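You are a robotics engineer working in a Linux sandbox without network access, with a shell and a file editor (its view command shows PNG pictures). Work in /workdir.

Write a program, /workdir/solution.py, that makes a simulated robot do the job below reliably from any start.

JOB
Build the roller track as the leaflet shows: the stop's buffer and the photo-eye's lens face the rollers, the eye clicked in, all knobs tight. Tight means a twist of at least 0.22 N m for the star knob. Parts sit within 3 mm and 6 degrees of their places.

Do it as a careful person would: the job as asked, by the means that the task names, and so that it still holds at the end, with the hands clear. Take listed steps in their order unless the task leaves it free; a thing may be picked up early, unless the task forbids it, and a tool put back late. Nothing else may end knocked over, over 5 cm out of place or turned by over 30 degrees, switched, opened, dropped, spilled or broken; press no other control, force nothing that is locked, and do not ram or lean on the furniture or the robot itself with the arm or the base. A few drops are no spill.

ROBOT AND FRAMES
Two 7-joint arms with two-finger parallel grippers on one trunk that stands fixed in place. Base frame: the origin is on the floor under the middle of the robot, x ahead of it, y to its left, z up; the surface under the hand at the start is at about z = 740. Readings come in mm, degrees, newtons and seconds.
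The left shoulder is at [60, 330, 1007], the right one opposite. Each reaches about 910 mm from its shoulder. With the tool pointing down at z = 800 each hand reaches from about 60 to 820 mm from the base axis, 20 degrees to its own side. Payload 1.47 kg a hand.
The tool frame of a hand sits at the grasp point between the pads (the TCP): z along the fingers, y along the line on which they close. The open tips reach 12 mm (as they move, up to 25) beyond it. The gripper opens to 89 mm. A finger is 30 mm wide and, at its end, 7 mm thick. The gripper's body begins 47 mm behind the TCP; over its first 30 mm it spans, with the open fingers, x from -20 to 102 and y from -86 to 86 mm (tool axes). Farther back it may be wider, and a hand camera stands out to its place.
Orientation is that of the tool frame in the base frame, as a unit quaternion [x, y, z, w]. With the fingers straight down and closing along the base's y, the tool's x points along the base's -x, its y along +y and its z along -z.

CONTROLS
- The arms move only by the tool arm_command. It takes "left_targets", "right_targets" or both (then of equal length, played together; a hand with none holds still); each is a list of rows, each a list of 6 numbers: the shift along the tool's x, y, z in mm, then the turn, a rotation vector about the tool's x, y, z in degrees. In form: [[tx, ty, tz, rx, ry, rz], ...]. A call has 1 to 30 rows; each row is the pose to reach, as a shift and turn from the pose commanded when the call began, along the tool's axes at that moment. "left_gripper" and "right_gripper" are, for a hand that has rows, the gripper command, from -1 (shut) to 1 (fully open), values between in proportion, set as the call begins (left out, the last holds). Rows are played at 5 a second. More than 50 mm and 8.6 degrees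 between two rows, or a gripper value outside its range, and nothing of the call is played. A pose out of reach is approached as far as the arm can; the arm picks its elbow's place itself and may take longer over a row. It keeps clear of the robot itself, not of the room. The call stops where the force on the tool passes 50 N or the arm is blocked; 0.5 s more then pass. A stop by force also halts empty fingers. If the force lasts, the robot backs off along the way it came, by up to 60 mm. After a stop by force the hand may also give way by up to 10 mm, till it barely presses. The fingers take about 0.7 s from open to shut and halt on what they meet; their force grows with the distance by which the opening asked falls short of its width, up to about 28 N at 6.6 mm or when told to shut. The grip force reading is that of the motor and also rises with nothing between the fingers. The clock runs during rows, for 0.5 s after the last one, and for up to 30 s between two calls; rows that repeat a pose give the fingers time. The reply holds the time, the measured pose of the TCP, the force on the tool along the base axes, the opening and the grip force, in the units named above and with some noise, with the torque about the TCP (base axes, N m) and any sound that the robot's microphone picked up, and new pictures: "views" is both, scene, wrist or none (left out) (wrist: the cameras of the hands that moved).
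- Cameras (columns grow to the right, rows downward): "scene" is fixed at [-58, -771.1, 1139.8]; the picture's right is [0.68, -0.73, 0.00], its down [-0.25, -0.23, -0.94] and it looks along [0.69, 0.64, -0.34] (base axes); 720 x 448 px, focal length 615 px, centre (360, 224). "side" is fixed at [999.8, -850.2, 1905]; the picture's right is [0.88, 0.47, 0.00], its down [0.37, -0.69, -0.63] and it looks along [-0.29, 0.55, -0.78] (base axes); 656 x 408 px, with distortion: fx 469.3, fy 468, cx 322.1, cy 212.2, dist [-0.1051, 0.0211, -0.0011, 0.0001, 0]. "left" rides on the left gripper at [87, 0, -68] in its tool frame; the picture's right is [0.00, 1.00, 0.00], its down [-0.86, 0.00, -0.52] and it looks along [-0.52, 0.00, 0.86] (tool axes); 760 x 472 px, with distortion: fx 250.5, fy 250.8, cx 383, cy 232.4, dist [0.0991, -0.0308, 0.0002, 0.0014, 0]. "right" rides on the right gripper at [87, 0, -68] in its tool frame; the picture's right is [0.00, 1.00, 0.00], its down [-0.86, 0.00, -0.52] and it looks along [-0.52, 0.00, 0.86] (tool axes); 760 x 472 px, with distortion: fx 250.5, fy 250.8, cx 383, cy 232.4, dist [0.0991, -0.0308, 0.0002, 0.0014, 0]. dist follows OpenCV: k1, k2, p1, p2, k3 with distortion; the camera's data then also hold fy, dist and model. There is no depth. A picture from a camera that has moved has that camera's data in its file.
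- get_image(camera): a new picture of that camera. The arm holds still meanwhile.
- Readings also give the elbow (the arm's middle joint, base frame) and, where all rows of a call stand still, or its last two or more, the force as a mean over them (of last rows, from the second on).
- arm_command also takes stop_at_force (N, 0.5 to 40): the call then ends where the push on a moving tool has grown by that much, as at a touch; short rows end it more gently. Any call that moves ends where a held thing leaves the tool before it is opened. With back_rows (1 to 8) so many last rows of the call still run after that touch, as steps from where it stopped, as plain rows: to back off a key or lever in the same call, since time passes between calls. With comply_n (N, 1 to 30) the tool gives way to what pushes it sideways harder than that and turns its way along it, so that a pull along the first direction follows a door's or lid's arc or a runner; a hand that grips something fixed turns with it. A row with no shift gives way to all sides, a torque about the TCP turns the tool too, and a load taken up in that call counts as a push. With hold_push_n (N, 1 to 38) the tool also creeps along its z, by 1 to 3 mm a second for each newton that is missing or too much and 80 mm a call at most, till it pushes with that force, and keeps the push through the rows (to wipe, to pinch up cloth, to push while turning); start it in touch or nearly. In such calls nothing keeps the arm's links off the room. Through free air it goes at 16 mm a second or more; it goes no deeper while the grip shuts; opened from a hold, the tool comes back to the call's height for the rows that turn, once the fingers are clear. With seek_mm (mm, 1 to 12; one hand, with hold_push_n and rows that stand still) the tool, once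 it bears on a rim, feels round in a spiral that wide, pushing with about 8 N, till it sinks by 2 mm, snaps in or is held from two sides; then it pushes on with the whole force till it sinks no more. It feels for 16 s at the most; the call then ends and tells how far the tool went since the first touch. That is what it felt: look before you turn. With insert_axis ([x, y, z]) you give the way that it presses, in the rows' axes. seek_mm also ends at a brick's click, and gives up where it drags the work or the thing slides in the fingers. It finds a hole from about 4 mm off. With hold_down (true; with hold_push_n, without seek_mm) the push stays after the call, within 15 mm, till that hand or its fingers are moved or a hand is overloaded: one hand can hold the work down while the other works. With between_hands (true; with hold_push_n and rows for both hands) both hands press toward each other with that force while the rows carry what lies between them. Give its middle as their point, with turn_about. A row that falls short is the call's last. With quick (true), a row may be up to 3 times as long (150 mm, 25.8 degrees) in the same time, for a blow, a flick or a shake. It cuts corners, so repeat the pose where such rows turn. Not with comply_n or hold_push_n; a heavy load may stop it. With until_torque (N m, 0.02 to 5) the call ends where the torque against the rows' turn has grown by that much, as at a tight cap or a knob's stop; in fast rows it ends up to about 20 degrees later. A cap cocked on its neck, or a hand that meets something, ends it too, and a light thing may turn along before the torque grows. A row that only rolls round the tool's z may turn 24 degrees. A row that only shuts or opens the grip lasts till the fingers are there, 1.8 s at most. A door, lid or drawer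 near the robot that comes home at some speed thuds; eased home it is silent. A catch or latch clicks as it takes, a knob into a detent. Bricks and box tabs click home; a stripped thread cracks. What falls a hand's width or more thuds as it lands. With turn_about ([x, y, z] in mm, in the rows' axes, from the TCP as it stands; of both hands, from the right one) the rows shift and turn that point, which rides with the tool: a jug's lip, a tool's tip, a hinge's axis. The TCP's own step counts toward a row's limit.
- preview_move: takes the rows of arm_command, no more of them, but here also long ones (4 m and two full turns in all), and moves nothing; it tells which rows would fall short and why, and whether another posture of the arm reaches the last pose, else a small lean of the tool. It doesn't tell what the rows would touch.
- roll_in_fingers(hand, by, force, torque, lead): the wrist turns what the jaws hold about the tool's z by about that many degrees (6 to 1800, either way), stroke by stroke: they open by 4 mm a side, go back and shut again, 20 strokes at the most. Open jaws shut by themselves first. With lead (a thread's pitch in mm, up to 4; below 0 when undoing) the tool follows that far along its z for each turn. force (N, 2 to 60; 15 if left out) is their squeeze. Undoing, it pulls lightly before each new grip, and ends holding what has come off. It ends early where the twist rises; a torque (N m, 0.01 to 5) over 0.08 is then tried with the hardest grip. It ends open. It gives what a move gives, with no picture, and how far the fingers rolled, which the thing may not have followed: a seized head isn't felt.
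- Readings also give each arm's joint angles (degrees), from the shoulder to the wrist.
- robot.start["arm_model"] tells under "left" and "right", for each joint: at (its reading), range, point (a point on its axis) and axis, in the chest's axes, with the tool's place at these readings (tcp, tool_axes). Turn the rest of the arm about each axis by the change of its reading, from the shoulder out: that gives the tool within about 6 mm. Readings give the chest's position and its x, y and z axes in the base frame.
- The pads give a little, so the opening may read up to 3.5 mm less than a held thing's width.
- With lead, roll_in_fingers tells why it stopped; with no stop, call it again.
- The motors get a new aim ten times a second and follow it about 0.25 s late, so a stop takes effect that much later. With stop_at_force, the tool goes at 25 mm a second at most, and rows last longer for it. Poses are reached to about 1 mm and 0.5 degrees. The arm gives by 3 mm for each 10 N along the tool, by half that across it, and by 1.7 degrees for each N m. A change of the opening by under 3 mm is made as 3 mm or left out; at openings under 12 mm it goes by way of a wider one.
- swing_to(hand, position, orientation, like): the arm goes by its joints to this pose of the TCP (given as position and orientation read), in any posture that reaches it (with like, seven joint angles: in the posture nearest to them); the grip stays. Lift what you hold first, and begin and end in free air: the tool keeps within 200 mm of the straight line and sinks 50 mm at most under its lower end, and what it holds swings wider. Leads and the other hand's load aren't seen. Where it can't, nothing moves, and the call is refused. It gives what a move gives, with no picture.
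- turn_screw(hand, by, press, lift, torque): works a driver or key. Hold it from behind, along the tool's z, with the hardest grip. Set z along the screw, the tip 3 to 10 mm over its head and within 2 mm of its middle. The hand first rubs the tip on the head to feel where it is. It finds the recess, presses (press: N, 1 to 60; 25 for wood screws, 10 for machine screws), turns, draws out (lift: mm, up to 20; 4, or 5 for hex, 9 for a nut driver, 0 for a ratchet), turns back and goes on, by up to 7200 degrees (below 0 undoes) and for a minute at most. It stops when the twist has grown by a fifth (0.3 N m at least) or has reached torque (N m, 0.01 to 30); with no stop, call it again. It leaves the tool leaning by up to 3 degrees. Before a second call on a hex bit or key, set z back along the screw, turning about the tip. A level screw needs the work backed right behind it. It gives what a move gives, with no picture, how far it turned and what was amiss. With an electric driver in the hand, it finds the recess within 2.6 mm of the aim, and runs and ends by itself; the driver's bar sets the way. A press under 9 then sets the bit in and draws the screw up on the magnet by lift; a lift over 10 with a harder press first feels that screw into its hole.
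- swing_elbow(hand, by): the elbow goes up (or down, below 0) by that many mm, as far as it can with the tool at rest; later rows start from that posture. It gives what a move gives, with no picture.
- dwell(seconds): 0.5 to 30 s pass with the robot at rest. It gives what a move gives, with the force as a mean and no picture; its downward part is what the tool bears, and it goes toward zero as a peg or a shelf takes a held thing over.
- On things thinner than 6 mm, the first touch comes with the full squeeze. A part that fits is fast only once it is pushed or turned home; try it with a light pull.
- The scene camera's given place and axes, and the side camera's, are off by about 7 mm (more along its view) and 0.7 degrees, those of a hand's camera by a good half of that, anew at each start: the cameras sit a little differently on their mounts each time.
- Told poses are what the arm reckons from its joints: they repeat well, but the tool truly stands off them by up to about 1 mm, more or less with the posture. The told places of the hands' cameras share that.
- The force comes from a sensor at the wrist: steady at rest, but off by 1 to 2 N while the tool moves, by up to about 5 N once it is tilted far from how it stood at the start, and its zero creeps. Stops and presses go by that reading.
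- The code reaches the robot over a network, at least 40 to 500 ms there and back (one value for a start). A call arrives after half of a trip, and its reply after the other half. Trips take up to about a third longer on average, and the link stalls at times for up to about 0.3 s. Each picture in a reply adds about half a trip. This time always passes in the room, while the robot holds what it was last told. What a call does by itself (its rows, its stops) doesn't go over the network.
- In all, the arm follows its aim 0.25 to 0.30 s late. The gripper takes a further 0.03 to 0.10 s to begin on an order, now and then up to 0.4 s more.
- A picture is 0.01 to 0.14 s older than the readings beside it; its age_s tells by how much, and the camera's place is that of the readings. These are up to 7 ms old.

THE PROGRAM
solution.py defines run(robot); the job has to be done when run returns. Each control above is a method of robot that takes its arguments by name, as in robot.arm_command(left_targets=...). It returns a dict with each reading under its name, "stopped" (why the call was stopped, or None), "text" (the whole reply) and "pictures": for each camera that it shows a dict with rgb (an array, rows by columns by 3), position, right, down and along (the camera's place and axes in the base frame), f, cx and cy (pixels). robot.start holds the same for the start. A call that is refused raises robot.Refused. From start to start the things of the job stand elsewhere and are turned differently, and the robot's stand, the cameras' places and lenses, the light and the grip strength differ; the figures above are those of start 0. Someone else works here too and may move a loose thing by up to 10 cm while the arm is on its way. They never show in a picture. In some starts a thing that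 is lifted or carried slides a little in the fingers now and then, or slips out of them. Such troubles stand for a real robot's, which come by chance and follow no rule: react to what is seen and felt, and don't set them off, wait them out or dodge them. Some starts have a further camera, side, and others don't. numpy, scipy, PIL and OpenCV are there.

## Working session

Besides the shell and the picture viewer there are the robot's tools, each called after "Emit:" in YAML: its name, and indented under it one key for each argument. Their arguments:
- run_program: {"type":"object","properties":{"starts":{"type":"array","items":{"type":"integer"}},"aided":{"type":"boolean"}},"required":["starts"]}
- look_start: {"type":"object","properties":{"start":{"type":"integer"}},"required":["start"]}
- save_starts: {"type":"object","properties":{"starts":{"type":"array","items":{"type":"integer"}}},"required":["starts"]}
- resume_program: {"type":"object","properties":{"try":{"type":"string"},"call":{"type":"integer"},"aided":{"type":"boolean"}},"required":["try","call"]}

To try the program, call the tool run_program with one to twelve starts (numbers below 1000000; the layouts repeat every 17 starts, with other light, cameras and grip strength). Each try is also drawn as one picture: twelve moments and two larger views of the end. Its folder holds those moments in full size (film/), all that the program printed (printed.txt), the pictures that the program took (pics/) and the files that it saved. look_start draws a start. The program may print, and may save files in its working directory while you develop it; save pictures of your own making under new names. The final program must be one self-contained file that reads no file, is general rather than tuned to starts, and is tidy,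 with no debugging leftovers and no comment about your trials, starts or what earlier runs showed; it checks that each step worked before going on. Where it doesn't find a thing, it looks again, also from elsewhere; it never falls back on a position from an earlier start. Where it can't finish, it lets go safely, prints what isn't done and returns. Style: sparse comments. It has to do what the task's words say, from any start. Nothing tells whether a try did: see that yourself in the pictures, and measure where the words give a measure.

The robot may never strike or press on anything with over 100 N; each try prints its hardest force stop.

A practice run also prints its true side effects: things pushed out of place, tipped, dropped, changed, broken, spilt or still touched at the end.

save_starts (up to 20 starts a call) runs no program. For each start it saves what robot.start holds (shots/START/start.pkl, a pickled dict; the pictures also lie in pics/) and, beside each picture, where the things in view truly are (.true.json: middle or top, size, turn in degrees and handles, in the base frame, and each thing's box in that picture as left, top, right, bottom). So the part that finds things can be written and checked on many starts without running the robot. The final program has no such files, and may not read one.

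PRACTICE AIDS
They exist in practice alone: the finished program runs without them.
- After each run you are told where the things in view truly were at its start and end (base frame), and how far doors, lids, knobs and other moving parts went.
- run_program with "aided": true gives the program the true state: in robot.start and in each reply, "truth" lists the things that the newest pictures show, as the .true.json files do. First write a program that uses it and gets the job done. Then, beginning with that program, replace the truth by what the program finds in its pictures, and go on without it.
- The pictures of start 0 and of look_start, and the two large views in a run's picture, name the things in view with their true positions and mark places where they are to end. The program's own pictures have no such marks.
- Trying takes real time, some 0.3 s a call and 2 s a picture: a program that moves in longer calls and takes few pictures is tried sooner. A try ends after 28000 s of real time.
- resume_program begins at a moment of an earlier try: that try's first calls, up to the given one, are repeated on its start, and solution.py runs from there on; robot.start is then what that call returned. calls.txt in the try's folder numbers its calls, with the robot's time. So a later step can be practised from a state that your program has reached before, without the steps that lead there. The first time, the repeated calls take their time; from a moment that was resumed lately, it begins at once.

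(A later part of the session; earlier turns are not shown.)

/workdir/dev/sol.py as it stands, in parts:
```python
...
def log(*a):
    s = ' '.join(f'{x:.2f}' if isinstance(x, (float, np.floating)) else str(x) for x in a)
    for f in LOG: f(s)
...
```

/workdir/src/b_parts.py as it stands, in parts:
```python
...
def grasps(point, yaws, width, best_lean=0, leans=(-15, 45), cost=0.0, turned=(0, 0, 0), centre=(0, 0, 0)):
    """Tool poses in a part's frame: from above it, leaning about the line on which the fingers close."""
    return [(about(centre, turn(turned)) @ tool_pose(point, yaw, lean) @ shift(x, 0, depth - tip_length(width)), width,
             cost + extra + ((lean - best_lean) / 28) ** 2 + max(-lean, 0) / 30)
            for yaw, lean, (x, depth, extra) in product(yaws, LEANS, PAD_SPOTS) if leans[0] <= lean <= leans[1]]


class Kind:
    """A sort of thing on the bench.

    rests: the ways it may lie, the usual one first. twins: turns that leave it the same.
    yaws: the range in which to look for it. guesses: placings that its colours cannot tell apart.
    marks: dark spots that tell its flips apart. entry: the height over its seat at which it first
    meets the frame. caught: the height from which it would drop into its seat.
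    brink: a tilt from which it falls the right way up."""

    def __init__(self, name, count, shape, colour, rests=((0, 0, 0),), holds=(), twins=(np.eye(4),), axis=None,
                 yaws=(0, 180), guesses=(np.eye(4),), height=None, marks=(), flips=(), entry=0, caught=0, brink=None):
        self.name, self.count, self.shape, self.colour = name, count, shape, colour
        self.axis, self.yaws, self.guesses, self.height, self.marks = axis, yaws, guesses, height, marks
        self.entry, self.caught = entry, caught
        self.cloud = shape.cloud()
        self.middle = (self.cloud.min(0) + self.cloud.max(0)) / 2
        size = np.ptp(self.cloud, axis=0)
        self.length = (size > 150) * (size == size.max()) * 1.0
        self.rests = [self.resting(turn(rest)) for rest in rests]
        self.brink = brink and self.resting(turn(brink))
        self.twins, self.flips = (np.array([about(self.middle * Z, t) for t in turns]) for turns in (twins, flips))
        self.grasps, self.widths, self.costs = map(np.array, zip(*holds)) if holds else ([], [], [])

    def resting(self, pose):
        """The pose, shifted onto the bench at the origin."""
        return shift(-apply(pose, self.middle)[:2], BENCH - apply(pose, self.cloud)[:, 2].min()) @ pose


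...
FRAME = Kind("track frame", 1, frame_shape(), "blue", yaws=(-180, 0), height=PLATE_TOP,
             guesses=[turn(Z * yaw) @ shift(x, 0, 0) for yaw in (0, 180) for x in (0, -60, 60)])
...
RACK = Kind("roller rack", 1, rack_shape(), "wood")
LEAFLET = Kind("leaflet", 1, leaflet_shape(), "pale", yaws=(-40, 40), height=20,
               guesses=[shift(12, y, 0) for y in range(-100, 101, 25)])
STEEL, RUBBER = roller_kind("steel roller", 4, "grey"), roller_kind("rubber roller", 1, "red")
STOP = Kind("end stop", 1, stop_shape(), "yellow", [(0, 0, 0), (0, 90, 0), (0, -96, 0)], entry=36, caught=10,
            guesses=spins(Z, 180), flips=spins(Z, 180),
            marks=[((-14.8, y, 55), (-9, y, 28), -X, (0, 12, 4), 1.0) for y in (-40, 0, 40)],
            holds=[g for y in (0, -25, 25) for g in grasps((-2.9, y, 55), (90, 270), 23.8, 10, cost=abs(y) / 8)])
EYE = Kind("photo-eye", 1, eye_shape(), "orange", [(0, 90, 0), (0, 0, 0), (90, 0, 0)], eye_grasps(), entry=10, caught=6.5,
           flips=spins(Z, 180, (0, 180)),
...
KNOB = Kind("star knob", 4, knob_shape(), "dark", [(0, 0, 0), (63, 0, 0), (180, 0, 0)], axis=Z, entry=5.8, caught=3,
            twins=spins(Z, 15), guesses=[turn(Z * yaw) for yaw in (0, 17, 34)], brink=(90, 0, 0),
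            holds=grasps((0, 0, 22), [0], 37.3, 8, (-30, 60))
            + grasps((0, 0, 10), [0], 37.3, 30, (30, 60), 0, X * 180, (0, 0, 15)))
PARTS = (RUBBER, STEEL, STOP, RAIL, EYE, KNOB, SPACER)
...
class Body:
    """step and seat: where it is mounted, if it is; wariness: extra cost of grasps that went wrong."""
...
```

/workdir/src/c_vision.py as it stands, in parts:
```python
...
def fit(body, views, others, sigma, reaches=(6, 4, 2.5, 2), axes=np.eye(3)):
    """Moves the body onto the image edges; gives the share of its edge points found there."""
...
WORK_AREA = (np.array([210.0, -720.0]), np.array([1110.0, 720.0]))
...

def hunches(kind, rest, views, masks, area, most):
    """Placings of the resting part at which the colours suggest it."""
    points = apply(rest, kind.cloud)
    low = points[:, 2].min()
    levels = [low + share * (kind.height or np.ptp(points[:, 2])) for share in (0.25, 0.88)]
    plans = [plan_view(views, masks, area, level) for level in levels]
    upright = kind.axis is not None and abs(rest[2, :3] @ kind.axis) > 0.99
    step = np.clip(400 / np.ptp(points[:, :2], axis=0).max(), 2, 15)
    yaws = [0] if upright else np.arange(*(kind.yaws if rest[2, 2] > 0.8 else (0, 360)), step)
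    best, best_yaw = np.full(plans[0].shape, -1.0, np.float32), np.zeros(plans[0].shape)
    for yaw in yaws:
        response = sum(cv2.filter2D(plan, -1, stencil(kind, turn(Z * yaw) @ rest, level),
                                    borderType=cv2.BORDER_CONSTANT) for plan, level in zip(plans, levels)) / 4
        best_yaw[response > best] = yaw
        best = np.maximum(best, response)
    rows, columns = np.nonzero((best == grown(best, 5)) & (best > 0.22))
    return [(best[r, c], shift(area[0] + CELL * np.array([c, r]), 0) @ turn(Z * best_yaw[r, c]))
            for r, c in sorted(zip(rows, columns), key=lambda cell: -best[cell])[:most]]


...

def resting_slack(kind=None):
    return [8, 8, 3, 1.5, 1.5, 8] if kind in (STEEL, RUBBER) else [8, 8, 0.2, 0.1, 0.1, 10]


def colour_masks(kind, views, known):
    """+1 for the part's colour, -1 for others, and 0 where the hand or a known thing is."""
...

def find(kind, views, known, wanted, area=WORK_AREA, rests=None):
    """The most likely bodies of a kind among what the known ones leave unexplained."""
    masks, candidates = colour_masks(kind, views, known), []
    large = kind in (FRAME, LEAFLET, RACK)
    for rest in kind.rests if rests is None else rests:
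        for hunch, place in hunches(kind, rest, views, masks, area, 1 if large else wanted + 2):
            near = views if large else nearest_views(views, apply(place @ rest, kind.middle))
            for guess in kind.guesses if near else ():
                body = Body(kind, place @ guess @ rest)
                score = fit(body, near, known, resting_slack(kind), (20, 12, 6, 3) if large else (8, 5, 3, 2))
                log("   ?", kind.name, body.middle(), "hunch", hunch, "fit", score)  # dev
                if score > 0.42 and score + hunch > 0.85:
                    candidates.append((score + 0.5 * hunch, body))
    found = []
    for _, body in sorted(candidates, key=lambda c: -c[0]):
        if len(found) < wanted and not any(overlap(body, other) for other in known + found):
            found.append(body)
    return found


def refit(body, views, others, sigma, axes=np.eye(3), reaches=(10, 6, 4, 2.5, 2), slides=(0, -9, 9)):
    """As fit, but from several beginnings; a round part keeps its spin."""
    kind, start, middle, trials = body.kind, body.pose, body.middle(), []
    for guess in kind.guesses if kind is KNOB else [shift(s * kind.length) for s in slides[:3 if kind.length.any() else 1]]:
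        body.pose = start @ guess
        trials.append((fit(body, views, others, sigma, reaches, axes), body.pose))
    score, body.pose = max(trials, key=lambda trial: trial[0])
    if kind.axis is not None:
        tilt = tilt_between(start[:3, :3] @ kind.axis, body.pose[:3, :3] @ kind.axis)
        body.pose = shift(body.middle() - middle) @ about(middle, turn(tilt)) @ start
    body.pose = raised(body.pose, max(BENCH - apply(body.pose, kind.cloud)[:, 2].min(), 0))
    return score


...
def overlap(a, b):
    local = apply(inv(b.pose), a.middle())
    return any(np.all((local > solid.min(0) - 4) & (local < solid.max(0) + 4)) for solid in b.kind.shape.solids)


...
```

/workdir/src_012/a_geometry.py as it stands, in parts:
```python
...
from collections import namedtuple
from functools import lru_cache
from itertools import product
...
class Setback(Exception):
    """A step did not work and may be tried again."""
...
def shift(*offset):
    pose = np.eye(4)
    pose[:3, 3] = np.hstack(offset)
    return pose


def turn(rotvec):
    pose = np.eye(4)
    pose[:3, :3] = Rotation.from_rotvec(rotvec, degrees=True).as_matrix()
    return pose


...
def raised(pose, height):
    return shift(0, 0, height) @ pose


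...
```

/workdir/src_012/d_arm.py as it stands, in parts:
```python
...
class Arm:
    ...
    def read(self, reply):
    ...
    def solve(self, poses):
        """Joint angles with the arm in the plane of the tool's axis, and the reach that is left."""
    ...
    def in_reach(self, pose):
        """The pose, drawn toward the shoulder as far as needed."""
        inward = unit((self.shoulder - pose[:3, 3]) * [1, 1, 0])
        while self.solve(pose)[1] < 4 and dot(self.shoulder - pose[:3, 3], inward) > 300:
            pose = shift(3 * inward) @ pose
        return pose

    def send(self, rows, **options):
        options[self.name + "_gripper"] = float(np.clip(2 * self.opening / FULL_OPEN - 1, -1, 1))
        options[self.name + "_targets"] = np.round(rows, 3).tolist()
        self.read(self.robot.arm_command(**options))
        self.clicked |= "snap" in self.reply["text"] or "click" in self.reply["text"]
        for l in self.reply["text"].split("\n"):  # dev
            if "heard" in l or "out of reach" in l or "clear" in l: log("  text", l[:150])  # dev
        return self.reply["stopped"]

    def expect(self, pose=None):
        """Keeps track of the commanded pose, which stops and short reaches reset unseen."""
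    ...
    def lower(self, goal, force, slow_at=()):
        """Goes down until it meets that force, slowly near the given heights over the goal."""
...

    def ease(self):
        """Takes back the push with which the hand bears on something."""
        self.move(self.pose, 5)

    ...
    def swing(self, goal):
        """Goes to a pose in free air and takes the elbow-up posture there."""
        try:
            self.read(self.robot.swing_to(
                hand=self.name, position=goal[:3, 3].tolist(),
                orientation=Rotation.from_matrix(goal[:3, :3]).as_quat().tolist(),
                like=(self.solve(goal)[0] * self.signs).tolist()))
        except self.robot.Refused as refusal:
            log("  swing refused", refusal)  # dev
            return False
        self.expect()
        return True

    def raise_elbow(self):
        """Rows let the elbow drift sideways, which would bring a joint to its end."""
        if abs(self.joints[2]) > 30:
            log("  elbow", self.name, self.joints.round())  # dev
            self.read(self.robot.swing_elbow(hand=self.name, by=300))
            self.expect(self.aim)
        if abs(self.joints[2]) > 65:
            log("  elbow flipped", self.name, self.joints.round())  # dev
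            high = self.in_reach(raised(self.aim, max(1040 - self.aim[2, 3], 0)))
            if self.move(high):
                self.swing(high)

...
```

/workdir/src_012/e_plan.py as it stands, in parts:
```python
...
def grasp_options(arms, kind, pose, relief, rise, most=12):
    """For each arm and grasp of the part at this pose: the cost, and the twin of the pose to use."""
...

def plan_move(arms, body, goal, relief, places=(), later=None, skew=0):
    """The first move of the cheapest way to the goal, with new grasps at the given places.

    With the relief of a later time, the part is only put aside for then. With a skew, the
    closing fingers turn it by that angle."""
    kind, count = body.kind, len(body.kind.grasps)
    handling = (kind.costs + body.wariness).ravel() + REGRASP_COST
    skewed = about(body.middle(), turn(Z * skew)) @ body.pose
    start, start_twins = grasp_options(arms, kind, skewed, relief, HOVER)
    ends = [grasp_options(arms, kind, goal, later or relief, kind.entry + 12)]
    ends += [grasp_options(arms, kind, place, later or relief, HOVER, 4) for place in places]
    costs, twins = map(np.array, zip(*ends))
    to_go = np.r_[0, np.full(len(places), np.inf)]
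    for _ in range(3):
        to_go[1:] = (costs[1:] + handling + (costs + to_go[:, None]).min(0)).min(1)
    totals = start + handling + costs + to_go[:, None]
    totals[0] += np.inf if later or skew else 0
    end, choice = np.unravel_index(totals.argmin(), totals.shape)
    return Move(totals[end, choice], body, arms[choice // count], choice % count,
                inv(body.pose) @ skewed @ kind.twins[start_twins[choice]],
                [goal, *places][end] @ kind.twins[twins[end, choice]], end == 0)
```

```bash
cd /workdir && python3 - <<'EOF'
def edit(p, pairs):
    s=open(p).read()
    for a,b in pairs:
        assert s.count(a)==1,(p,a,s.count(a))
        s=s.replace(a,b)
    open(p,'w').write(s)

edit('src/b_parts.py',[
("""    yaws: the range in which to look for it. guesses: placings that its colours cannot tell apart.
""","""    yaws: the range in which to look for it. guesses and phases: placings and spins that its colours cannot tell apart.
"""),
("""                 yaws=(0, 180), guesses=(np.eye(4),), height=None, marks=(), flips=(), entry=0, caught=0, brink=None):""",
"""                 yaws=(0, 180), guesses=(np.eye(4),), phases=(0,), height=None, marks=(), flips=(),
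                 entry=0, caught=0, brink=None):"""),
("        self.entry, self.caught = entry, caught\n","        self.phases, self.entry, self.caught = phases, entry, caught\n"),
("guesses=[turn(Z * yaw) for yaw in (0, 17, 34)], brink","phases=(0, 17, 34), brink"),
("""[(0, 0, 0), (0, 90, 0), (0, -96, 0)], entry=36""","""[(0, 0, 0), (0, 90, 0), (0, -96, 0), (90, 0, 0)], entry=36"""),
("""(90, 270), 23.8, 10, cost=abs(y) / 8)])""","""(90, 270), 23.8, 10, cost=abs(y) / 8)]
            + [g for angle in (-90, 90) for g in grasps((0, 0, 36), (90, 270), 66, 45, (30, 52), 2, Y * angle, (0, 0, 33))])"""),
])

edit('src/c_vision.py',[
("def hunches(kind, rest, views, masks, area, most):","def hunches(kind, rest, views, masks, area):"),
("key=lambda cell: -best[cell])[:most]]","key=lambda cell: -best[cell])[:20]]"),
("""def find(kind, views, known, wanted, area=WORK_AREA, rests=None):
    \"\"\"The most likely bodies of a kind among what the known ones leave unexplained.\"\"\"
    masks, candidates = colour_masks(kind, views, known), []
    large = kind in (FRAME, LEAFLET, RACK)
    for rest in kind.rests if rests is None else rests:
        for hunch, place in hunches(kind, rest, views, masks, area, 1 if large else wanted + 2):
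""","""def find(kind, views, known, wanted, area=WORK_AREA, rests=None, slack=None):
    \"\"\"The most likely bodies of a kind among what the known ones leave unexplained.\"\"\"
    masks, candidates = colour_masks(kind, views, known), []
    large, slack = kind not in PARTS, slack or resting_slack(kind)
    for rest in rests or kind.rests:
        places = [(hunch, place) for hunch, place in hunches(kind, rest, views, masks, area)
                  if not any(overlap(Body(kind, place @ rest), other) for other in known)]
        for hunch, place in places[:1 if large else wanted + 2]:
"""),
("""                score = fit(body, near, known, resting_slack(kind), (20, 12, 6, 3) if large else (8, 5, 3, 2))
""","""                score = fit(body, near, known, slack, (20, 12, 6, 3)) if large else refit(body, near, known, slack)
"""),
("""    for guess in kind.guesses if kind is KNOB else [shift(s * kind.length) for s in slides[:3 if kind.length.any() else 1]]:
        body.pose = start @ guess
""","""    for phase, slide in product(kind.phases, slides if kind.length.any() else (0,)):
        body.pose = start @ turn(Z * phase) @ shift(slide * kind.length)
"""),
("""def resting_slack(kind=None):""","""def around(point, radius):
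    return point[:2] - radius, point[:2] + radius


def frame_hunches(views, area=WORK_AREA):
    places = hunches(FRAME, FRAME.rests[0], views, colour_masks(FRAME, views, []), area)
    return [place @ guess @ FRAME.rests[0] for _, place in places[:1] for guess in FRAME.guesses]


def resting_slack(kind=None):"""),
])

edit('src/d_arm.py',[
("""        self.read(self.robot.arm_command(**options))
        self.clicked""","""        try:
            self.read(self.robot.arm_command(**options))
        except self.robot.Refused as refusal:
            log("  refused", refusal)  # dev
            raise Setback("a move was refused")
        self.clicked"""),
("""            self.read(self.robot.swing_elbow(hand=self.name, by=300))
            self.expect(self.aim)
""","""            with suppress(self.robot.Refused):
                self.read(self.robot.swing_elbow(hand=self.name, by=300))
                self.expect(self.aim)
"""),
("""        try:
            self.read(self.robot.swing_to(
                hand=self.name, position=goal[:3, 3].tolist(),
                orientation=Rotation.from_matrix(goal[:3, :3]).as_quat().tolist(),
                like=(self.solve(goal)[0] * self.signs).tolist()))
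        except self.robot.Refused as refusal:
            log("  swing refused", refusal)  # dev
            return False
        self.expect()
        return True
""","""        with suppress(self.robot.Refused):
            self.read(self.robot.swing_to(
                hand=self.name, position=goal[:3, 3].tolist(),
                orientation=Rotation.from_matrix(goal[:3, :3]).as_quat().tolist(),
                like=(self.solve(goal)[0] * self.signs).tolist()))
            self.expect()
"""),
("""    def ease(self):""","""    def lift(self, height):
        \"\"\"Goes up slowly; tells whether the load came along without resisting.\"\"\"
        return self.lower(self.in_reach(raised(self.aim, height)), 14)

    def ease(self):"""),
])
edit('src/a_geometry.py',[("from functools","from contextlib import suppress\nfrom functools")])

edit('src/e_plan.py',[
("""def plan_move(arms, body, goal, relief, places=(), later=None, skew=0):
    \"\"\"The first move of the cheapest way to the goal, with new grasps at the given places.
""","""def plan_move(arms, body, goals, relief, places=(), later=None, skew=0):
    \"\"\"The first move of the cheapest way to one of the goals, with new grasps at the given places.
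"""),
("""    ends = [grasp_options(arms, kind, goal, later or relief, kind.entry + 12)]
""","""    ends = [grasp_options(arms, kind, goal, later or relief, kind.entry + 12) for goal in goals]
"""),
("""    to_go = np.r_[0, np.full(len(places), np.inf)]
    for _ in range(3):
        to_go[1:] = (costs[1:] + handling + (costs + to_go[:, None]).min(0)).min(1)
""","""    to_go = np.r_[np.zeros(len(goals)), np.full(len(places), np.inf)]
    for _ in range(3):
        to_go = np.minimum(to_go, (costs + handling + (costs + to_go[:, None]).min(0)).min(1))
"""),
("    totals[0] += np.inf","    totals[:len(goals)] += np.inf"),
("[goal, *places][end] @ kind.twins[twins[end, choice]], end == 0)","[*goals, *places][end] @ kind.twins[twins[end, choice]], end < len(goals))"),
])
EOF
grep -h 'verify' runs/010*/log.txt runs/012_start{81,82,84,73,75,83}/log.txt | awk '{k=$4; s=($5 ~ /^[0-9]/)?$5:$6; print k,s}' | sort | awk '{a[$1]=a[$1]" "$2} END{for(k in a) print k,a[k]}' | cut -c1-260;  grep -h 'seen' runs/010*/log.txt runs/012_start{81,82,84,73,75,83}/log.txt | awk '{k=$4; s=($5 ~ /^[0-9]/)?$5:$6; print k,s}' | sort | awk '{a[$1]=a[$1]" "$2} END{for(k in a) print k,a[k]}' | cut -c1-260
```

```text
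star  0.64 0.70 0.70 0.71 0.72 0.76 0.76 0.77 0.77 0.78 0.78 0.79 0.79 0.80 0.80 0.82 0.82 0.83
end  0.90 0.91 0.91 0.93 0.93 0.94 0.95 0.95 0.95
spacer  0.63 0.73 0.75 0.79 0.79 0.80 0.80 0.81 0.81 0.81 0.82 0.85 0.87 0.87 0.87 0.87 0.88 0.88 0.88 0.88 0.88 0.88 0.89 0.90 0.91 0.91 0.91 0.91 0.92 0.92 0.92 0.94 0.95 0.95 0.95 0.96
photo-eye  0.80 0.93 0.95 0.95 0.95 0.96 0.97 0.97 0.97
guide  0.94 0.94 0.95 0.96 0.96 0.96 0.97 0.97 0.97 0.97 0.97 0.97 0.97 0.98 0.98
steel  0.66 0.66 0.69 0.72 0.73 0.73 0.73 0.74 0.74 0.74 0.75 0.75 0.76 0.77 0.77 0.78 0.79 0.80 0.80 0.81 0.82 0.82 0.83 0.83 0.83 0.83 0.84 0.84 0.85 0.86 0.86 0.89 0.90 0.91 0.91 0.92
rubber  0.88 0.91 0.92 0.93 0.93 0.93 0.93 0.94 0.95
star  0.19 0.56 0.57 0.57 0.61 0.65 0.67 0.69 0.69 0.70 0.71 0.73 0.74 0.74 0.75 0.77 0.77 0.78 0.79 0.79 0.81
end  0.84 0.86 0.87 0.88 0.88 0.88 0.89 0.90 0.95
spacer  0.53 0.59 0.59 0.61 0.61 0.62 0.64 0.64 0.65 0.65 0.68 0.68 0.69 0.70 0.71 0.71 0.74 0.74 0.75 0.75 0.76 0.76 0.76 0.77 0.78 0.78 0.78 0.79 0.80 0.82 0.82 0.83 0.83 0.87 0.92 0.95 0.95
photo-eye  0.81 0.85 0.85 0.86 0.86 0.86 0.86 0.86 0.88 0.88 0.91 0.92 0.93 0.94 0.95 0.95 0.95 0.97 0.98 0.98
guide  0.86 0.87 0.88 0.88 0.90 0.91 0.92 0.92 0.92 0.92 0.93 0.93 0.94 0.94 0.94 0.95 0.95 0.98
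steel  0.35 0.41 0.44 0.49 0.64 0.65 0.68 0.68 0.69 0.70 0.70 0.71 0.71 0.71 0.72 0.73 0.73 0.73 0.74 0.74 0.75 0.75 0.76 0.76 0.78 0.79 0.79 0.79 0.80 0.81 0.81 0.82 0.82 0.83 0.83 0.84 0.85 0.86
rubber  0.86 0.87 0.87 0.88 0.88 0.89 0.89 0.90 0.94
```

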